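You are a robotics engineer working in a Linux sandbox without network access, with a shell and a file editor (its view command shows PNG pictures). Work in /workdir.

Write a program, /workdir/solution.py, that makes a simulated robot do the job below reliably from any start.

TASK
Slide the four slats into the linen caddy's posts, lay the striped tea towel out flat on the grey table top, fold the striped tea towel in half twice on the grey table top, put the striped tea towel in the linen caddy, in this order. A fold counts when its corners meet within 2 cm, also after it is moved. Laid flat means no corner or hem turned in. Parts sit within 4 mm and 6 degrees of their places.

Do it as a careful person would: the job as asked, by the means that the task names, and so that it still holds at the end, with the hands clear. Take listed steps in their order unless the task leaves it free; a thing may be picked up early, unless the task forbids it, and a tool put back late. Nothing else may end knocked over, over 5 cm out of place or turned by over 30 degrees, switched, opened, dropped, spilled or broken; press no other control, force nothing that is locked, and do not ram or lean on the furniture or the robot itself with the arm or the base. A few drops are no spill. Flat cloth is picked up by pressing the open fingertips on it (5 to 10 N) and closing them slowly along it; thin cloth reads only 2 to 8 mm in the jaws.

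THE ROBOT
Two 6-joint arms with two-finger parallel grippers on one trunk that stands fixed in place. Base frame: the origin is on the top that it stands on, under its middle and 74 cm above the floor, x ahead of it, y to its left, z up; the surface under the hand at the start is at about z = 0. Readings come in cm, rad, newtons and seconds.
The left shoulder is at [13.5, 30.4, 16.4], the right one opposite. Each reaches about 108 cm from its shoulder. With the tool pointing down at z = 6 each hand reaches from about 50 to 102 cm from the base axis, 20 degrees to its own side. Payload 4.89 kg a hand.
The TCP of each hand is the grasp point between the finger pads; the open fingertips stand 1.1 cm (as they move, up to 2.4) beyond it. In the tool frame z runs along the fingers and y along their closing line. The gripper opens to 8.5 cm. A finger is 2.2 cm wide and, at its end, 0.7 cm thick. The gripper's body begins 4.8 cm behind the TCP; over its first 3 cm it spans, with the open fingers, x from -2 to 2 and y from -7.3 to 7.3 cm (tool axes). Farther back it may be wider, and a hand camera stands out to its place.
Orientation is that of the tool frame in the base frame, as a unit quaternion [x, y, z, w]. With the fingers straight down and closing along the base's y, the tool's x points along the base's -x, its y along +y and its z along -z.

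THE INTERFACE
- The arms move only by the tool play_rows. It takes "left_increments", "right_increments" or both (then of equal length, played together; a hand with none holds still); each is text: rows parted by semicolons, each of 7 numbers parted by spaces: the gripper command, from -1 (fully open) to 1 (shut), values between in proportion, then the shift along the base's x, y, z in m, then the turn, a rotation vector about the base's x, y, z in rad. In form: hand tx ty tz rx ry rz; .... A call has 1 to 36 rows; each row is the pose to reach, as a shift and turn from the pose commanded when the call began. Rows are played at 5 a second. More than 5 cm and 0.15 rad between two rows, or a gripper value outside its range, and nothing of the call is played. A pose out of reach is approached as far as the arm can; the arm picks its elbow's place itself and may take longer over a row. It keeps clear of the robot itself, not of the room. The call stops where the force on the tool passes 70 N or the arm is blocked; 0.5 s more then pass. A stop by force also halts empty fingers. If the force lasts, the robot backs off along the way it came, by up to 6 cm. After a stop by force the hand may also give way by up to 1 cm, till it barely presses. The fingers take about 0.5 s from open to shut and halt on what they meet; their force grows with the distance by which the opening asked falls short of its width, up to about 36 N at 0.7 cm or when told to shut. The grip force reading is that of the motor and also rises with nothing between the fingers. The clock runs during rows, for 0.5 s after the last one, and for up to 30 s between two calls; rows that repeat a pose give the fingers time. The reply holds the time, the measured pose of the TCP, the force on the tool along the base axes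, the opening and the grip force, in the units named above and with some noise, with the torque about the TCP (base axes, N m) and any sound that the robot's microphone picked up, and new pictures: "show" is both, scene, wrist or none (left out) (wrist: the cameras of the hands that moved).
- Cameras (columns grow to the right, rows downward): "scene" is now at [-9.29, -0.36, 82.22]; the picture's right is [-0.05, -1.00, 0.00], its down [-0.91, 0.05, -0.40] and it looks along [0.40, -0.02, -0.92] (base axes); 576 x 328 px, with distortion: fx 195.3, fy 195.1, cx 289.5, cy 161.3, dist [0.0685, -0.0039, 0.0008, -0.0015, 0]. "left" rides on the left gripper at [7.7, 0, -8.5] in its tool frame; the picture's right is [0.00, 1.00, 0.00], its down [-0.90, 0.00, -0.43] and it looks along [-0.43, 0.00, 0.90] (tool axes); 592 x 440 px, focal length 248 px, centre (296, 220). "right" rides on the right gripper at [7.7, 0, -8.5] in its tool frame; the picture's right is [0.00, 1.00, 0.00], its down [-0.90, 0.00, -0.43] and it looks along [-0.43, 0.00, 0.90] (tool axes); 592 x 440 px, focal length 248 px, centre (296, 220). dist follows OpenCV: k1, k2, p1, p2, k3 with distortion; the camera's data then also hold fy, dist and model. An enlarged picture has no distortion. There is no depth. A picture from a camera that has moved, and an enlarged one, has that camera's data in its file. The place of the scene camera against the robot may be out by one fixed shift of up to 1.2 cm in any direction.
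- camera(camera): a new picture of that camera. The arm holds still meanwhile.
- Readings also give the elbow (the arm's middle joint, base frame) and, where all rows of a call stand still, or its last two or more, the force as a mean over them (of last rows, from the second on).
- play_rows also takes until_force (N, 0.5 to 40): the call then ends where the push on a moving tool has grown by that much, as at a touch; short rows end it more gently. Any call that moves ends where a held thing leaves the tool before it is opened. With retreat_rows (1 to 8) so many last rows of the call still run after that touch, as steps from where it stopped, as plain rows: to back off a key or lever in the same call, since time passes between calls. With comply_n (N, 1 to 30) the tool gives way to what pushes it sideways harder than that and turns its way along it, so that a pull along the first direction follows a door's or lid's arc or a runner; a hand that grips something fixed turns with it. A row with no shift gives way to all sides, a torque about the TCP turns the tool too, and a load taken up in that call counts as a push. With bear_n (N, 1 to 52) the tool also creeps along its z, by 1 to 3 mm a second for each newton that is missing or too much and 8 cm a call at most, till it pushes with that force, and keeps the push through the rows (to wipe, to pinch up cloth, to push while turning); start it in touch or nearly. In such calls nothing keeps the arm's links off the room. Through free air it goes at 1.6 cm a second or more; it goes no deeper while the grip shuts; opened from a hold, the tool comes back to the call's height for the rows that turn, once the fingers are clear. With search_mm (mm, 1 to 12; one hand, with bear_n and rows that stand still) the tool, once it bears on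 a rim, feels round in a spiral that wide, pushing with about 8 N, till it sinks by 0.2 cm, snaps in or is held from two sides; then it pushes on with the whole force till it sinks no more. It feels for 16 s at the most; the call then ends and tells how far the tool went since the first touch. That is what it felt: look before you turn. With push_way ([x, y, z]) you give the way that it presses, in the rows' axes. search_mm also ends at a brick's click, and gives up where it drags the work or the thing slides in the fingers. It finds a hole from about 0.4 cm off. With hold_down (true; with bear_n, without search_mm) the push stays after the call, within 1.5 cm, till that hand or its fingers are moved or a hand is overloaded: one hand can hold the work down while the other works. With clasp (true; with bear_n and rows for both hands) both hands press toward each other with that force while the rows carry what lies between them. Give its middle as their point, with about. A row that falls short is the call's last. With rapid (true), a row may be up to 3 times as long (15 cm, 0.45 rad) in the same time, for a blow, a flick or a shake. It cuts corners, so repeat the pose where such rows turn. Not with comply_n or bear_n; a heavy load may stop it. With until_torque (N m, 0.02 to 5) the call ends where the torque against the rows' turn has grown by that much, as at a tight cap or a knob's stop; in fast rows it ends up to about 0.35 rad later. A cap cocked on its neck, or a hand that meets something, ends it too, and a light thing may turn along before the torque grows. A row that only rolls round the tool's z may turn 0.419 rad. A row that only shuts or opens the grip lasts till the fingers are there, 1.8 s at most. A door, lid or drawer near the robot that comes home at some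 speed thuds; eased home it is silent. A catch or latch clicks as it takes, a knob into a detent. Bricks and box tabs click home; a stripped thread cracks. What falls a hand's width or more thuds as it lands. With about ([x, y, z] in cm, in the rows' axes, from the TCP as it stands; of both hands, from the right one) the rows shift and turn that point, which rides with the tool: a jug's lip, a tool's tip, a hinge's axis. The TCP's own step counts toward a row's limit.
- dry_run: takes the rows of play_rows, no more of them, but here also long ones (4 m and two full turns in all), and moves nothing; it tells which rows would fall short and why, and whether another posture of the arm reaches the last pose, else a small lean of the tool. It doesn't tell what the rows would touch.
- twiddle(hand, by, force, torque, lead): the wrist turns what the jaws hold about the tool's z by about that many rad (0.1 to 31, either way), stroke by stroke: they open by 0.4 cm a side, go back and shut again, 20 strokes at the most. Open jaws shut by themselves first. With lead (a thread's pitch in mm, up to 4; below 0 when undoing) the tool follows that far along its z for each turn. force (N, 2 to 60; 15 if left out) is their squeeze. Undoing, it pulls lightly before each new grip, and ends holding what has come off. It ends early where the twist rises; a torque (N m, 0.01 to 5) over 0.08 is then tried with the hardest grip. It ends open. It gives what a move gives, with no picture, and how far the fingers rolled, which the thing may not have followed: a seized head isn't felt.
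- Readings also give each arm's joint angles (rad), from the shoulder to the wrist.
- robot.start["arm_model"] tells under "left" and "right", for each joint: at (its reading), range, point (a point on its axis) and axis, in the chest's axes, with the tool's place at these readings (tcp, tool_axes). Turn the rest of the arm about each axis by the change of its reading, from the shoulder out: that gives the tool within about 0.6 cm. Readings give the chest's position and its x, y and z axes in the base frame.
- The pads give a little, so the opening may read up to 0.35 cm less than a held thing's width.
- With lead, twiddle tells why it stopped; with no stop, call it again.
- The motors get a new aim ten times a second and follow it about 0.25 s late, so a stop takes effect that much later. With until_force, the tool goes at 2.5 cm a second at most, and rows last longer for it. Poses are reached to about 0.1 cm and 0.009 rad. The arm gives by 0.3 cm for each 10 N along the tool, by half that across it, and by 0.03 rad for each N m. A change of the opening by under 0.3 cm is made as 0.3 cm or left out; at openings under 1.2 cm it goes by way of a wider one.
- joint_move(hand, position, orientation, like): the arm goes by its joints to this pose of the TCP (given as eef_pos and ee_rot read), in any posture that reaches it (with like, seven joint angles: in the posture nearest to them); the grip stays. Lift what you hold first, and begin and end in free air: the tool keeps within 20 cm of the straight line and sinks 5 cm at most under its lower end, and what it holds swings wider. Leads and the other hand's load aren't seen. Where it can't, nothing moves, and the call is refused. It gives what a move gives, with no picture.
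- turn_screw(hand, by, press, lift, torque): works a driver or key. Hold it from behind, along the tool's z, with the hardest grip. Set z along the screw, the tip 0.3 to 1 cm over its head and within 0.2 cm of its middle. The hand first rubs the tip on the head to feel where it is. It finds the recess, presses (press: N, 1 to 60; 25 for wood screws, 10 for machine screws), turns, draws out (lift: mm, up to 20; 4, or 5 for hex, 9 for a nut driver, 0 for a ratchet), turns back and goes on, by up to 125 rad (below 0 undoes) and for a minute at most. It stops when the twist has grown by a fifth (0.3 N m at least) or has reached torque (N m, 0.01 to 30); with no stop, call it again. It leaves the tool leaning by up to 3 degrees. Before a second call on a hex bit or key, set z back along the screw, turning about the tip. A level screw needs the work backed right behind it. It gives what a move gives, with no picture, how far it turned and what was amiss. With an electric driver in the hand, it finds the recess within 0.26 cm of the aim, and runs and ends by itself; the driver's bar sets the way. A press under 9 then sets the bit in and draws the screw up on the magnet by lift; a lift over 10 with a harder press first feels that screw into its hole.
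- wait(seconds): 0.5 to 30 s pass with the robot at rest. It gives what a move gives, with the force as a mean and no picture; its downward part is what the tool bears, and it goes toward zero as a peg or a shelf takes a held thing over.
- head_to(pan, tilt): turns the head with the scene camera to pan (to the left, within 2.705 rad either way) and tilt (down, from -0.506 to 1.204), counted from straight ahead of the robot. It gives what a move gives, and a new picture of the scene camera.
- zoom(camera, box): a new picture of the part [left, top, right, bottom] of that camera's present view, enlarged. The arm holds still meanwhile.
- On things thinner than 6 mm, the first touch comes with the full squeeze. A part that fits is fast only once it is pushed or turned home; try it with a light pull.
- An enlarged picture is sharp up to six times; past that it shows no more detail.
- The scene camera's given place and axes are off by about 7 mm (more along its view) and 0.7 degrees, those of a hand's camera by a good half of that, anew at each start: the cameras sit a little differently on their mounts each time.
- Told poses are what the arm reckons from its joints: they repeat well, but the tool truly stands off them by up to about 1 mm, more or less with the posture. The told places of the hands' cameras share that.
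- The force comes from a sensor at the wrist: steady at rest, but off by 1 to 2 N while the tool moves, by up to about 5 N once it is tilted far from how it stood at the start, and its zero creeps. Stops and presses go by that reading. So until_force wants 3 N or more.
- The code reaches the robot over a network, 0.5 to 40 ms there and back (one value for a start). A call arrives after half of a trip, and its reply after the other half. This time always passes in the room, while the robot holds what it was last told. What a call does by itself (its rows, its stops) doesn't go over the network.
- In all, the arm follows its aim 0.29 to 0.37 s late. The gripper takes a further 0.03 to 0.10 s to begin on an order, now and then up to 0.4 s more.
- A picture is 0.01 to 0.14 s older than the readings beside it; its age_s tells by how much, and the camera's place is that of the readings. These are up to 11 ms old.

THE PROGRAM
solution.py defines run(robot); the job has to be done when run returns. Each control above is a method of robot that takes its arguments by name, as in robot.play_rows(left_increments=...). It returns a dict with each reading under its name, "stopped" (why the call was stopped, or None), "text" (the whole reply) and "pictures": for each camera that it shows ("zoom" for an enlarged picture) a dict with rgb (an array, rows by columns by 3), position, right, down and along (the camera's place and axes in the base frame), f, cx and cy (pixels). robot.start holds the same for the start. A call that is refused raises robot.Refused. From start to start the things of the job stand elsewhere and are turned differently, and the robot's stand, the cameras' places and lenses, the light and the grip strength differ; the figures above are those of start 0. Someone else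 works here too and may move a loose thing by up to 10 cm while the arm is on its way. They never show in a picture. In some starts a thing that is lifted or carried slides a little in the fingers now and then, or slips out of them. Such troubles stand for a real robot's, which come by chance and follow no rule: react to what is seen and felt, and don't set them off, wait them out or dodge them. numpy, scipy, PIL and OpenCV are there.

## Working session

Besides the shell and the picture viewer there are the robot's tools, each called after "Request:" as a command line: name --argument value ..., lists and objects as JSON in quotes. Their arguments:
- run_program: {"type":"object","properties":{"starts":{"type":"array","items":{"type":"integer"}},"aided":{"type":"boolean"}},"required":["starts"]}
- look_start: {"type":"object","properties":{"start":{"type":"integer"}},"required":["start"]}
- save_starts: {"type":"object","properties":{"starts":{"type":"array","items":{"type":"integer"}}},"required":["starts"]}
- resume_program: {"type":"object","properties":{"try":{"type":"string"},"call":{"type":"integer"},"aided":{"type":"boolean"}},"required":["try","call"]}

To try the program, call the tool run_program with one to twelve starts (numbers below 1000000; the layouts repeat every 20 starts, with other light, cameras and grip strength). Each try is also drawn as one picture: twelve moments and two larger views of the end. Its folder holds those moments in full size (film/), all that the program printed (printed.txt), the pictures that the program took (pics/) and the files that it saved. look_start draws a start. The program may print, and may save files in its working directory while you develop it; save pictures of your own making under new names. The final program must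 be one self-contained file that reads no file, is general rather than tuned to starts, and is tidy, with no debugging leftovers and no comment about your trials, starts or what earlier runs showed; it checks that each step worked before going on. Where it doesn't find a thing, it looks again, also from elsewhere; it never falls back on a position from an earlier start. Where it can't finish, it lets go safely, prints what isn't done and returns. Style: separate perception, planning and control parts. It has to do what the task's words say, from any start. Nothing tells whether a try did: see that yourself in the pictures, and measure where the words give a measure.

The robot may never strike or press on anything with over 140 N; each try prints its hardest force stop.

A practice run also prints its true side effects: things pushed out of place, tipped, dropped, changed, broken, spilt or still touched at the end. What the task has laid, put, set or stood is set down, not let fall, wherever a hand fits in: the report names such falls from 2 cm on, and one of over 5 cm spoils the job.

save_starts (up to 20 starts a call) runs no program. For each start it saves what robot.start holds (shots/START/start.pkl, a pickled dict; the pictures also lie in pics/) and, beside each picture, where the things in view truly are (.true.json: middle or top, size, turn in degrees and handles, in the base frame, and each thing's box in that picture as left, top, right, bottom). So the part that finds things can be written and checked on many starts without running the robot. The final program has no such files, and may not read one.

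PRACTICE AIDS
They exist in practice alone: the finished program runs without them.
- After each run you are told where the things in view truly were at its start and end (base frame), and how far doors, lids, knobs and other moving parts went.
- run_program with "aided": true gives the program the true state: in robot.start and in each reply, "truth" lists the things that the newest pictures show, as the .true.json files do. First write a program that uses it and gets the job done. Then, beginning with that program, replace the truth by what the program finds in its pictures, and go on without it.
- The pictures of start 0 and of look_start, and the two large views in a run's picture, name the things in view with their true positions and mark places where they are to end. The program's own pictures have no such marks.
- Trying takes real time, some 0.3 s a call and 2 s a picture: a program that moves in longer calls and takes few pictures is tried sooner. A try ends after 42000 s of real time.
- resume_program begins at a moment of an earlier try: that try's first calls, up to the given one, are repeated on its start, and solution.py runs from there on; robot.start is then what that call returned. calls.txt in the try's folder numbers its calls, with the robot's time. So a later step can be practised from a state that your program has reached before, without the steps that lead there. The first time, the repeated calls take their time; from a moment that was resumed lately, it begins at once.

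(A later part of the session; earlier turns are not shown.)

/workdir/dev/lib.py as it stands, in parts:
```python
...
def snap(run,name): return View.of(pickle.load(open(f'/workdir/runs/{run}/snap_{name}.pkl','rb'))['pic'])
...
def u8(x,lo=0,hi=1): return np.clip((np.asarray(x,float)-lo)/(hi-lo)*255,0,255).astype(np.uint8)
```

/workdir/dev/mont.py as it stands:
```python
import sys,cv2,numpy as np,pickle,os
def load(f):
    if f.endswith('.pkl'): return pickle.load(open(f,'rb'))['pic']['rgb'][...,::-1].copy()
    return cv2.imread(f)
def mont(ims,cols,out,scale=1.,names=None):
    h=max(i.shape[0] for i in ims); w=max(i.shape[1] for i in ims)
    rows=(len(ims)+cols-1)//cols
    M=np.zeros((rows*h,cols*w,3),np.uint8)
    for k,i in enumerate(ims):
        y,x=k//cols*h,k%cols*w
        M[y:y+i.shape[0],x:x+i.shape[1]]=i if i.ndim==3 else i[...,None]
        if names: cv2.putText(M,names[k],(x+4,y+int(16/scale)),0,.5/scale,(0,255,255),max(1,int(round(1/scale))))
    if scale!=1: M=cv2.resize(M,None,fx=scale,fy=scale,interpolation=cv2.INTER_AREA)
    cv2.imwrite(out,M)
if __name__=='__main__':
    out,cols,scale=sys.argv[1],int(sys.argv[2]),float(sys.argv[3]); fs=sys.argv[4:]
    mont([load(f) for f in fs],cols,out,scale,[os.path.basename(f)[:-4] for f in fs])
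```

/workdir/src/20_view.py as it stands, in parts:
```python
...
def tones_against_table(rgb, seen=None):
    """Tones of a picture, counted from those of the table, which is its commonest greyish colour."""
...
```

View /workdir/v/a.png

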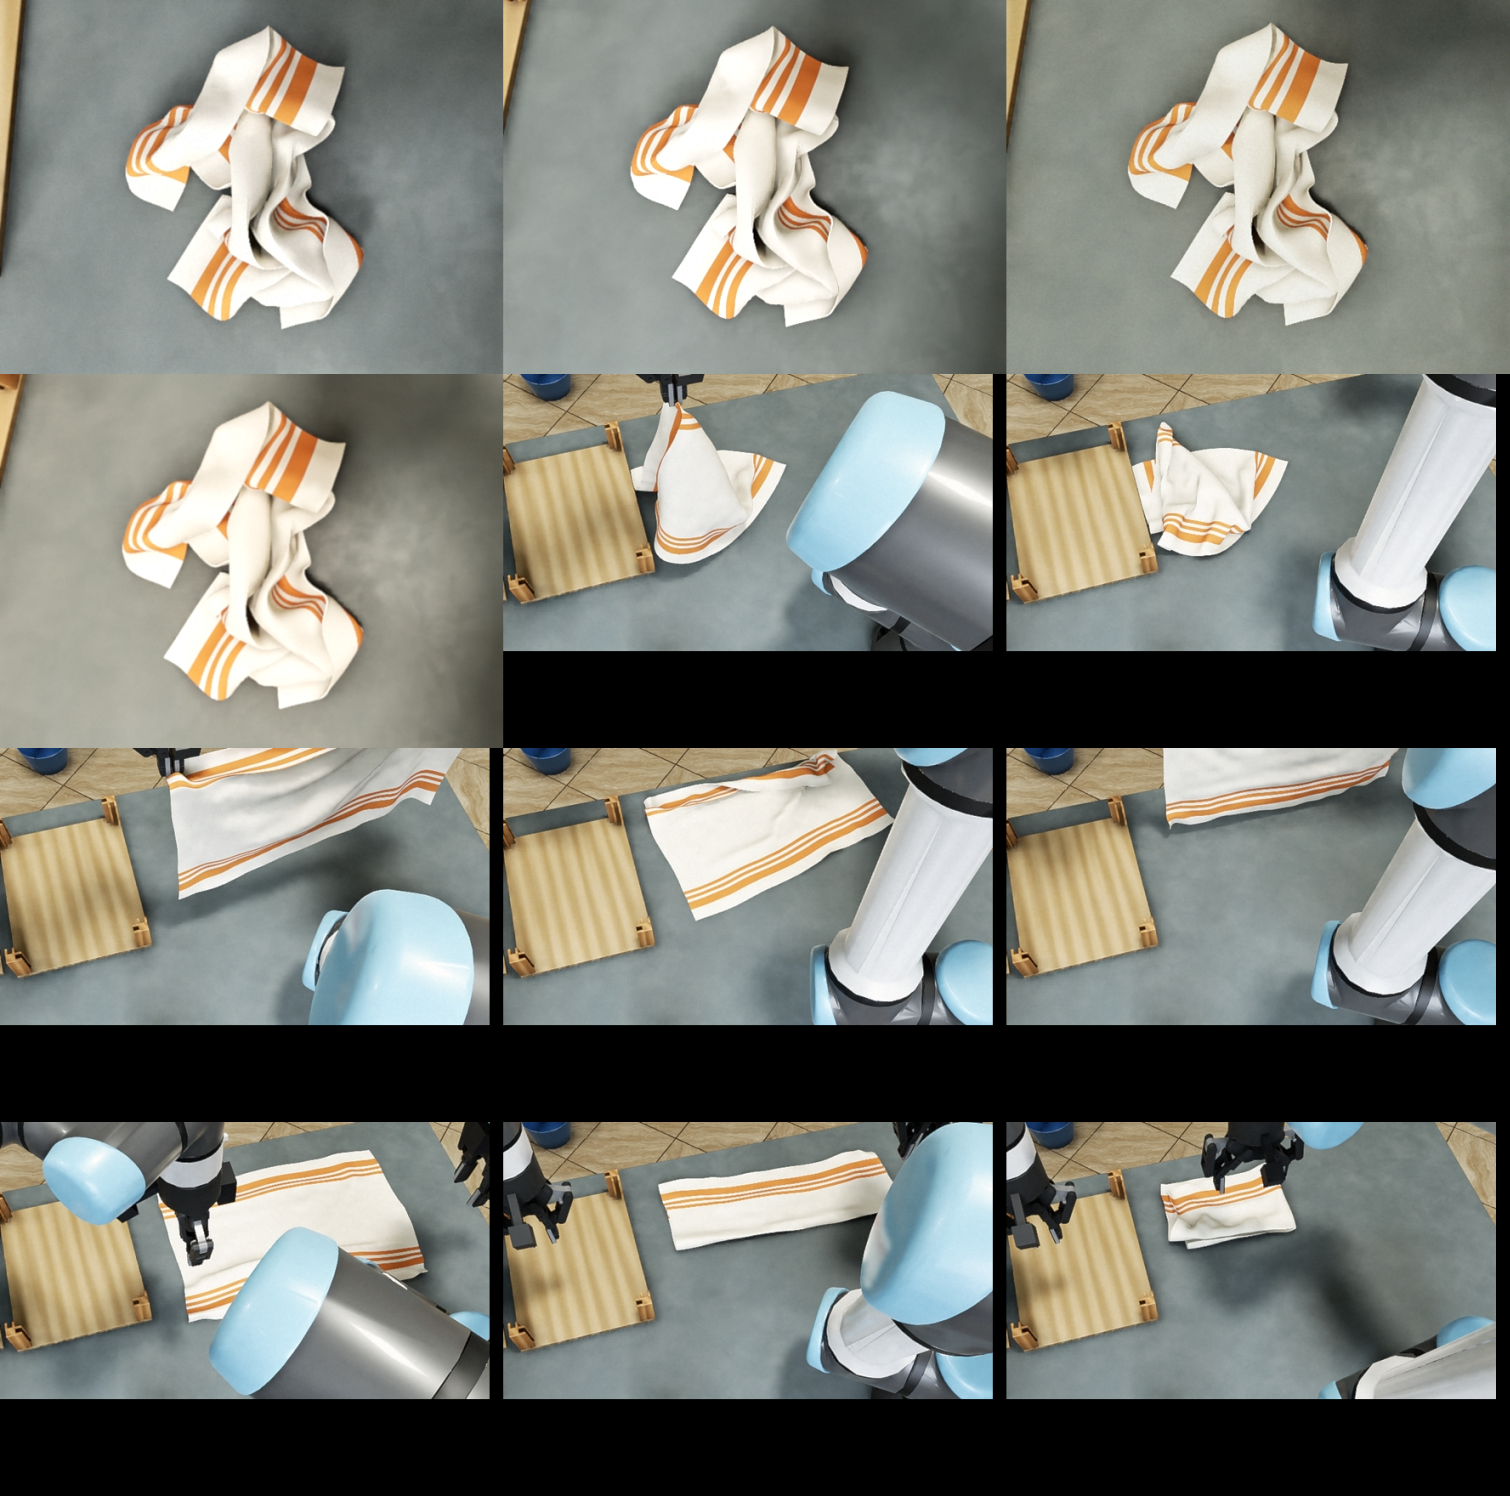

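```bash
cd /workdir/dev; cat > t9.py <<'E'
from lib import *
ims=[]
V=[snap(f'009_start{s}','W0') for s in (0,2,5,9,13)]+[snap('006_start1','017'),snap('006_start1','016'),snap('010_start3','087')]
for v in V:
    t=tones_against_table(v.rgb)
    ims+=[v.rgb[...,::-1],u8(t[...,0],-.5,1.),u8(t[...,1],-.1,.3)]
mont(ims,6,'/workdir/v/a.png',.45)
E
python3 t9.py
```

```text
(no output)
```

View /workdir/v/a.png

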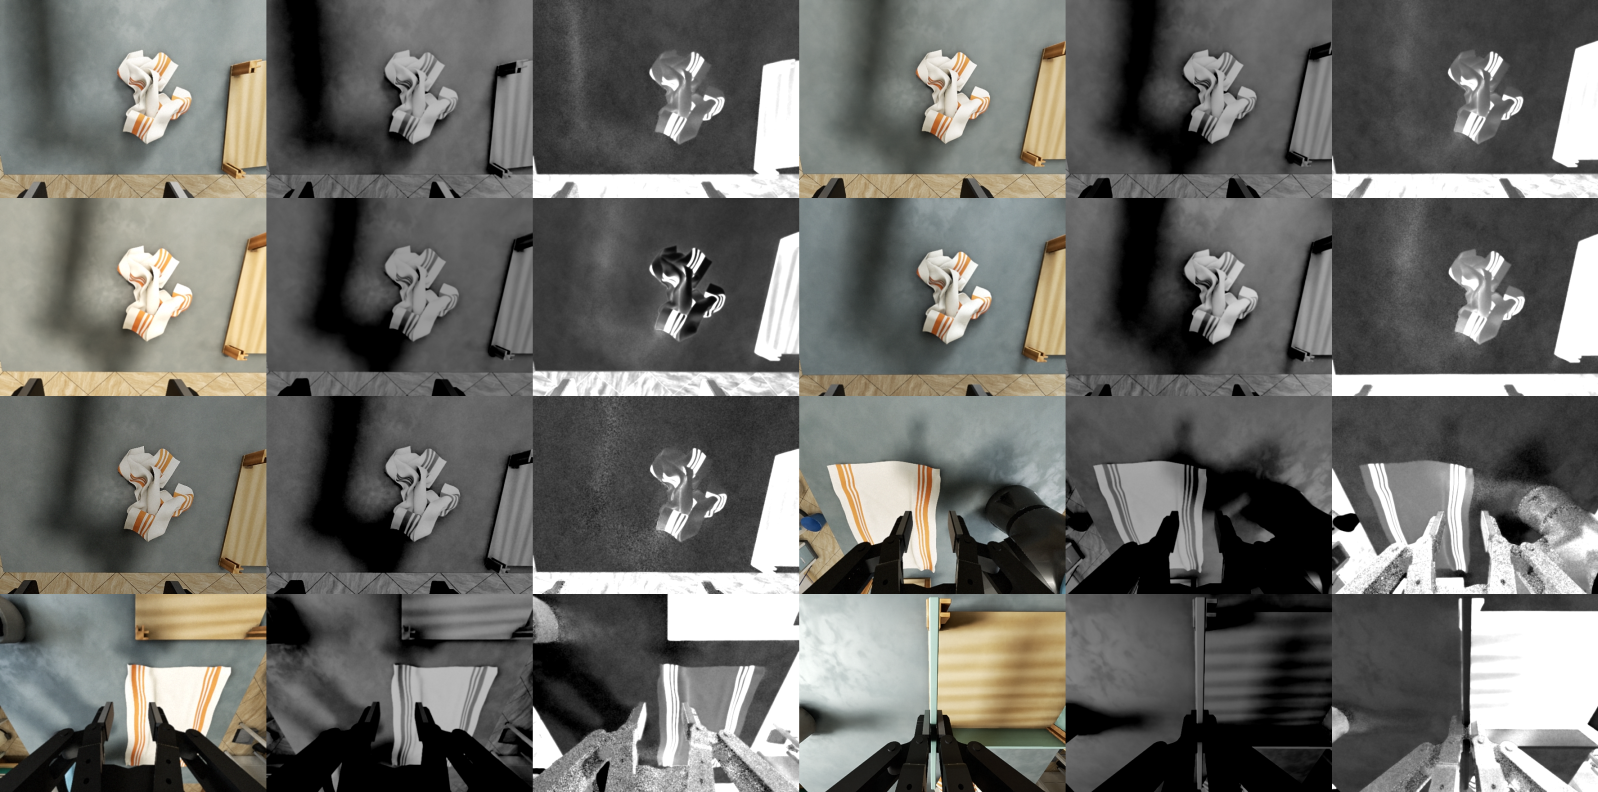

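```bash
cd /workdir; ls; wc -l src/* dev/*.py; cat build.sh; cat src/00_head.py src/10_geometry.py src/20_view.py
```

```text
__pycache__
build.sh
dev
pics
runs
shots
solution.py
src
start0
v
   51 src/00_head.py
  107 src/10_geometry.py
   63 src/20_view.py
  307 src/30_rigid.py
   86 src/50_poses.py
   81 src/52_slat_plans.py
  123 src/60_control.py
  138 src/70_survey.py
  171 src/72_slats.py
  121 dev/base0.py
   16 dev/e1.py
   13 dev/e2.py
   25 dev/e3.py
   24 dev/e4.py
   21 dev/e5.py
   18 dev/e6.py
   16 dev/e7.py
   64 dev/harness.py
   18 dev/lib.py
   17 dev/mont.py
   13 dev/t1.py
   17 dev/t2.py
   26 dev/t3.py
   12 dev/t4.py
   15 dev/t5.py
    8 dev/t6.py
   14 dev/t7.py
    8 dev/t8.py
    7 dev/t9.py
   42 dev/x1.py
   47 dev/x2.py
   19 dev/x3.py
 1708 total
#!/bin/bash
# usage: build.sh [experiment]   (no argument: the final program)
cd /workdir
if [ -z "$1" ]; then cat src/*.py > solution.py; else cat src/*.py dev/harness.py dev/$1.py > solution.py; fi
python3 -m py_compile solution.py && wc -l solution.py
"""Build the linen caddy, then spread, fold and stow the tea towel.

Lengths are in cm and angles in rad, in the robot's base frame, unless a name says otherwise.
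The file has five parts: geometry, perception, planning, control and the job itself.
"""
import itertools
from collections import Counter
from dataclasses import dataclass, replace

import cv2
import numpy as np
from scipy import ndimage
from scipy.optimize import least_squares
from scipy.spatial.transform import Rotation

LEFT, RIGHT = "left", "right"
HANDS = (LEFT, RIGHT)
UP = np.array([0.0, 0.0, 1.0])

# The arms.
SIDE = {LEFT: 1.0, RIGHT: -1.0}
ARM_BASE = {LEFT: np.array([6.0, 42.0]), RIGHT: np.array([6.0, -42.0])}
WRIST_OFFSET = 13.5
WRIST_RANGE = 2.9
REACH = (28.0, 86.0)

# The gripper and its camera, in the tool frame.
FINGERS_DOWN = Rotation.from_quat([0.0, 1.0, 0.0, 0.0])
FULL_OPENING = 8.5
FINGERTIP = 2.45
FINGER_HALF_WIDTH = 1.1
CAMERA_PLACE = np.array([7.7, 0.0, -8.5])
CAMERA_AXES = np.array([[0.0, 1.0, 0.0], [-0.9028, 0.0, -0.43], [-0.43, 0.0, 0.9028]])
CLEAR_SIGHT = np.array([-0.15, 0.0, 0.9887])

# The caddy (x along its long side) and its slats.
CADDY_HALF = np.array([14.75, 11.75])
CADDY_FLOOR = 0.8
POST_TOP = 6.4
POST_PLACE = np.array([13.97, 10.97])
POST_HALF = 0.78
SLOT_HALF = 0.37
SLOT_DEPTH = 1.0
LONG_SLAT, SHORT_SLAT = 25.9, 19.9
SLAT_HEIGHT = 5.0
SLAT_THICKNESS = 0.6
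SLAT_TOP = CADDY_FLOOR + SLAT_HEIGHT
EDGE_RADIUS = 0.03

# The towel; its stripes run along the long hems.
TOWEL_LONG, TOWEL_SHORT = 45.0, 30.0


# ======================================================================================
# Geometry
# ======================================================================================

def unit(vector):
    vector = np.asarray(vector, float)
    return vector / np.maximum(np.linalg.norm(vector, axis=-1, keepdims=True), 1e-9)


def distance(a, b):
    return float(np.linalg.norm(np.subtract(a, b)))


def heading(vector):
    return float(np.arctan2(vector[1], vector[0]))


def direction(angle):
    return np.array([np.cos(angle), np.sin(angle)])


def left_of(vector):
    return np.array([-vector[1], vector[0]])


def at_height(xy, z=0.0):
    return np.array([xy[0], xy[1], z], float)


def wrap(angle, period=2 * np.pi):
    return (angle + period / 2) % period - period / 2


def spin(angle):
    return Rotation.from_rotvec(angle * UP)


def main_axis(points):
    return np.linalg.eigh(np.cov(points.T))[1][:, -1]


def block(middle, half, top):
    """The eight corners of an upright block that stands on the table."""
    signs = itertools.product((-1, 1), (-1, 1), (0, 1))
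    return np.array([[middle[0] + a * half[0], middle[1] + b * half[1], c * top] for a, b, c in signs])


@dataclass(frozen=True)
class Pose:
    place: np.ndarray
    turn: Rotation

    @property
    def yaw(self):
        return heading(self.turn.apply([1.0, 0.0, 0.0]))

    def outward(self, points):
        """From this frame to the base frame."""
        return self.turn.apply(points) + self.place

    def inward(self, points):
        """From the base frame to this frame."""
        return self.turn.inv().apply(np.asarray(points) - self.place)

    def shifted(self, shift):
        return Pose(self.place + shift, self.turn)

    def nudged(self, change):
        """Moved by a shift and a rotation vector, both in its own axes."""
        return Pose(self.outward(change[:3]), self.turn * Rotation.from_rotvec(change[3:]))

    def near(self, other, length, angle):
        return distance(self.place, other.place) < length and (self.turn * other.turn.inv()).magnitude() < angle

    def inverse(self):
        return Pose(self.inward(np.zeros(3)), self.turn.inv())

    def __mul__(self, other):
        return Pose(self.outward(other.place), self.turn * other.turn)


@dataclass(frozen=True)
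class Grid:
    """A map of the table from above: rows run along x and columns along y."""
    low: tuple
    high: tuple
    cell: float

    @property
    def shape(self):
        return tuple(int(round((b - a) / self.cell)) for a, b in zip(self.low, self.high))

    def places(self, cells):
        return np.add(self.low, np.asarray(cells, float) * self.cell)

    def cells(self, places):
        return (np.asarray(places, float)[..., :2] - self.low) / self.cell

    def points(self, z):
        flat = self.places(np.moveaxis(np.indices(self.shape), 0, -1))
        return np.dstack([flat, np.full(self.shape, z)])

    def sample(self, image, places):
        cells = np.moveaxis(self.cells(places), -1, 0)
        return ndimage.map_coordinates(image.astype(np.float32), cells, order=1)


# ======================================================================================
# Perception: pictures
# ======================================================================================

@dataclass(frozen=True)
class View:
    """A picture without distortion; the camera's x is its right, y its down, z its view."""
    rgb: np.ndarray
    camera: Pose
    focal: float
    centre: np.ndarray

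    @staticmethod
    def of(picture):
        axes = np.array([picture["right"], picture["down"], picture["along"]], float)
        camera = Pose(np.array(picture["position"], float), Rotation.from_matrix(axes.T))
        centre = np.array([picture["cx"], picture["cy"]], float) - 0.5
        return View(np.asarray(picture["rgb"]), camera, float(picture["f"]), centre)

    @property
    def size(self):
        return np.array(self.rgb.shape[1::-1])

    def remounted(self, correction):
        return replace(self, camera=self.camera.nudged(correction))

    def pixels(self, points):
        points = np.asarray(points, float)
        local = self.camera.inward(points.reshape(-1, 3)).reshape(points.shape)
        return self.centre + self.focal * local[..., :2] / np.maximum(local[..., 2:], 0.1)

    def shows(self, pixels, margin=0):
        return np.all((pixels >= margin) & (pixels <= self.size - 1 - margin), axis=-1)

    def colours(self, pixels):
        return cv2.remap(self.rgb.astype(np.float32), pixels.astype(np.float32), None,
                         cv2.INTER_LINEAR, borderMode=cv2.BORDER_REPLICATE)

    def from_above(self, grid, z):
        """The picture laid on a level plane, and the cells that it covers."""
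        pixels = self.pixels(grid.points(z))
        return self.colours(pixels), self.shows(pixels)


LIGHTNESS, WARMTH, GREENNESS = range(3)


def tones(rgb):
    """Lightness, warmth (red over blue) and greenness, on a logarithmic scale."""
    red, green, blue = np.moveaxis(np.log(rgb + 12.0), -1, 0)
    return np.stack([(red + green + blue) / 3, red - blue, green - (0.7 * red + 0.3 * blue)], -1)


def tones_against_table(rgb, seen=None):
    """Tones of a picture, counted from those of the table, which is its commonest greyish colour."""
    tone = tones(cv2.GaussianBlur(rgb.astype(np.float32), (0, 0), 0.7))
    samples = tone.reshape(-1, 3) if seen is None else tone[seen]
    counts, bins = np.histogram(samples[:, WARMTH], np.arange(-0.4, 0.25, 0.02))
    warmth = bins[np.argmax(ndimage.uniform_filter1d(counts, 3))] + 0.01
    table = samples[np.abs(samples[:, WARMTH] - warmth) < 0.06]
    return tone - np.median(table if len(table) else samples, axis=0)
```

```bash
cd /workdir; cat src/50_poses.py src/60_control.py
```

```text
# ======================================================================================
# Planning: poses and paths of the hands
# ======================================================================================

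def hand_pose(place, yaw, pitch=0.0):
    """Fingers down, the camera looking toward yaw; a positive pitch makes it look more steeply."""
    return Pose(np.array(place, float), spin(yaw) * Rotation.from_rotvec([0.0, pitch, 0.0]) * FINGERS_DOWN)


def viewpoint(target, yaw, pitch, stand_off):
    """The pose from which a hand's camera sees the target beside the fingers."""
    turn = hand_pose(target, yaw, pitch).turn
    return Pose(target - turn.apply(stand_off * CLEAR_SIGHT + CAMERA_PLACE), turn)


def tip_reach(width):
    """How far the fingertips stand beyond the TCP at this opening."""
    return FINGERTIP - 0.0243 * max(width - 1.07, 0.0) ** 2


def finger_skin(width):
    """Points on the fingers, in the tool frame; they get thicker toward the gripper's body."""
    heights = np.linspace(0.0, 7.0, 15)
    thickness = np.interp(heights, [2.0, 3.7, 5.0], [0.8, 1.5, 3.1])
    return np.array([[x * FINGER_HALF_WIDTH, side * (width / 2 + part * thick), tip_reach(width) - height]
                     for height, thick in zip(heights, thickness)
                     for x, side, part in itertools.product((-1, 0, 1), (-1, 1), np.linspace(0, 1, 6))])


def arm_heading(hand, place):
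    offset = np.asarray(place)[:2] - ARM_BASE[hand]
    return heading(offset) + SIDE[hand] * np.arcsin(min(WRIST_OFFSET / np.linalg.norm(offset), 1.0))


def wrist_angle(hand, place, yaw):
    return wrap(yaw - arm_heading(hand, place))


def easier_yaw(hand, place, yaw):
    """Of the two yaws with the same closing line, the one that twists the wrist less."""
    return yaw if abs(wrist_angle(hand, place, yaw)) <= np.pi / 2 else wrap(yaw + np.pi)


def within_reach(hand, place):
    return REACH[0] < distance(np.asarray(place)[:2], ARM_BASE[hand]) < REACH[1]


def yaw_and_lean(hand, pose):
    """A hand's turn as a yaw inside the wrist's range and a lean."""
    turn = pose.turn * FINGERS_DOWN.inv()
    yaw = 2 * np.arctan2(*turn.as_quat()[2:])
    yaw = arm_heading(hand, pose.place) + wrist_angle(hand, pose.place, yaw)
    return np.r_[yaw, (spin(-yaw) * turn).as_rotvec()]


def eased(rows):
    """Fractions of a way that speed up and slow down, and never step farther than 1 / rows."""
    ramp = np.array([0.2, 0.5, 0.8] if rows > 3 else [0.5] if rows > 1 else [])
    steps = np.r_[ramp, np.ones(max(int(np.ceil(rows - 2 * ramp.sum())), 1)), ramp[::-1]]
    return np.cumsum(steps) / steps.sum()


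def straight_paths(starts, goals, step):
    """Paths on which the hands arrive together, going at most so many cm in a row."""
    turns = {hand: (yaw_and_lean(hand, starts[hand]), yaw_and_lean(hand, goals[hand])) for hand in goals}
    rows = max(max(distance(starts[hand].place, goals[hand].place), 32 * distance(*turns[hand])) for hand in goals)
    paths = {hand: [] for hand in goals}
    for part, (hand, (first, last)) in itertools.product(eased(rows / step), turns.items()):
        yaw, *lean = first + part * (last - first)
        place = starts[hand].place + part * (goals[hand].place - starts[hand].place)
        paths[hand].append(Pose(place, spin(yaw) * Rotation.from_rotvec(lean) * FINGERS_DOWN))
    return paths


def paths_through(starts, stages, step):
    paths = {hand: [] for hand in stages[0]}
    for before, stage in zip([starts, *stages], stages):
        for hand, path in straight_paths(before, stage, step).items():
            paths[hand] += path
    return paths


def raised(pose, height):
    return pose.shifted(max(height - pose.place[2], 0.0) * UP)


# ======================================================================================
# Control
# ======================================================================================

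MOST_ROWS = 36
CLEAR_HEIGHT = 13.0


class Setback(Exception):
    """A step has not worked; the message says what is amiss."""


class Arms:
    """Moves the two hands and keeps track of what they were last told."""

    def __init__(self, robot):
        self.robot = robot
        self.reading = robot.start
        self.aims = {hand: self.pose(hand) for hand in HANDS}
        self.widths = {hand: min(self.opening(hand), FULL_OPENING) for hand in HANDS}

    def pose(self, hand):
        return Pose(np.array(self.reading[f"{hand}_eef_pos"]), Rotation.from_quat(self.reading[f"{hand}_ee_rot"]))

    def force(self, hand):
        return np.array(self.reading[f"{hand}_wrist_force"])

    def torque(self, hand):
        return np.array(self.reading[f"{hand}_wrist_torque"])

    def opening(self, hand):
        return float(self.reading[f"{hand}_opening"])

    def row(self, hand, pose, width):
        aim = self.aims[hand]
        numbers = [1 - 2 * width / FULL_OPENING, *(pose.place - aim.place) / 100,
                   *(pose.turn * aim.turn.inv()).as_rotvec()]
        return " ".join(f"{number:.5f}" for number in numbers)

    def follow(self, paths, widths=None, **options):
        """Play paths of equal length, with an opening for each row; returns why they stopped, if so."""
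        count = len(next(iter(paths.values())))
        widths = {hand: [self.widths[hand]] * count for hand in paths} | (widths or {})
        for first in range(0, count, MOST_ROWS):
            rows = range(first, min(first + MOST_ROWS, count))
            texts = {f"{hand}_increments": "; ".join(self.row(hand, path[k], widths[hand][k]) for k in rows)
                     for hand, path in paths.items()}
            self.reading = self.robot.play_rows(**texts, **options)
            stopped = self.reading["stopped"]
            for hand, path in paths.items():
                fell_short = not self.pose(hand).near(path[rows[-1]], 0.7, 0.04)
                self.aims[hand] = self.pose(hand) if stopped or fell_short else path[rows[-1]]
                self.widths[hand] = widths[hand][rows[-1]]
            if stopped:
                return stopped
        return None

    def move(self, *stages, step=4.5, width=None):
        """Go straight to each set of poses in turn."""
        paths = paths_through(self.aims, stages, step)
        widths = None if width is None else {hand: [width] * len(path) for hand, path in paths.items()}
        stopped = self.follow(paths, widths)
        if stopped:
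            raise Setback(stopped)

    def travel(self, goals, height=CLEAR_HEIGHT, **options):
        """Go to these poses by a way that keeps above this height."""
        over = {hand: raised(goal, height) for hand, goal in goals.items()}
        stages = [over, goals] if any(goal.place[2] < height - 0.5 for goal in goals.values()) else [goals]
        if any(self.aims[hand].place[2] < height - 0.5 for hand in goals):
            stages.insert(0, {hand: raised(self.aims[hand], height) for hand in goals})
        self.move(*stages, **options)

    def trim(self, hand, goal):
        """Take out what is left between a hand and its goal."""
        for _ in range(3):
            pose = self.pose(hand)
            if distance(pose.place[:2], goal.place[:2]) < 0.03 and (pose.turn * goal.turn.inv()).magnitude() < 0.003:
                break
            self.aims[hand] = pose
            self.move({hand: goal})

    def shift(self, hands, shift, step=4.5):
        self.move({hand: self.aims[hand].shifted(shift) for hand in hands}, step=step)

    def grip(self, hands, width):
        self.follow({hand: [self.aims[hand]] for hand in hands}, {hand: [width] for hand in hands})

    def rest(self, seconds=0.5):
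        self.reading = self.robot.wait(seconds=seconds)

    def push(self, hand, shift, force, step=0.3):
        """Go slowly until the push has grown by this force; tells whether it did."""
        start = self.aims[hand]
        parts = np.linspace(0, 1, int(np.ceil(np.linalg.norm(shift) / step)) + 1)[1:]
        stopped = self.follow({hand: [start.shifted(part * np.asarray(shift)) for part in parts]}, until_force=force)
        if stopped:
            self.aims[hand] = start.shifted(unit(shift) * ((self.pose(hand).place - start.place) @ unit(shift)))
        return bool(stopped)


class Cameras:
    """Takes enlarged pictures, corrected for how each hand camera truly sits on its mount."""

    def __init__(self, robot, arms):
        self.robot = robot
        self.arms = arms
        self.whole = {name: View.of(picture) for name, picture in robot.start["pictures"].items()}
        self.corrections = {name: np.zeros(6) for name in self.whole}

    def look(self, name, points):
        """A picture of the part of the camera's view that holds these points."""
        whole = self.whole[name]
        if name in HANDS:
            mount = Pose(CAMERA_PLACE, Rotation.from_matrix(CAMERA_AXES.T))
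            whole = replace(whole, camera=self.arms.pose(name) * mount)
        pixels = whole.pixels(points)
        low = np.clip(pixels.min(axis=0) - 8, 0, whole.size - 100)
        high = np.clip(pixels.max(axis=0) + 8, low + 60, whole.size)
        reply = self.robot.zoom(camera=name, box=[int(edge) for edge in (*low, *high)])
        return View.of(reply["pictures"]["zoom"]).remounted(self.corrections[name])
```

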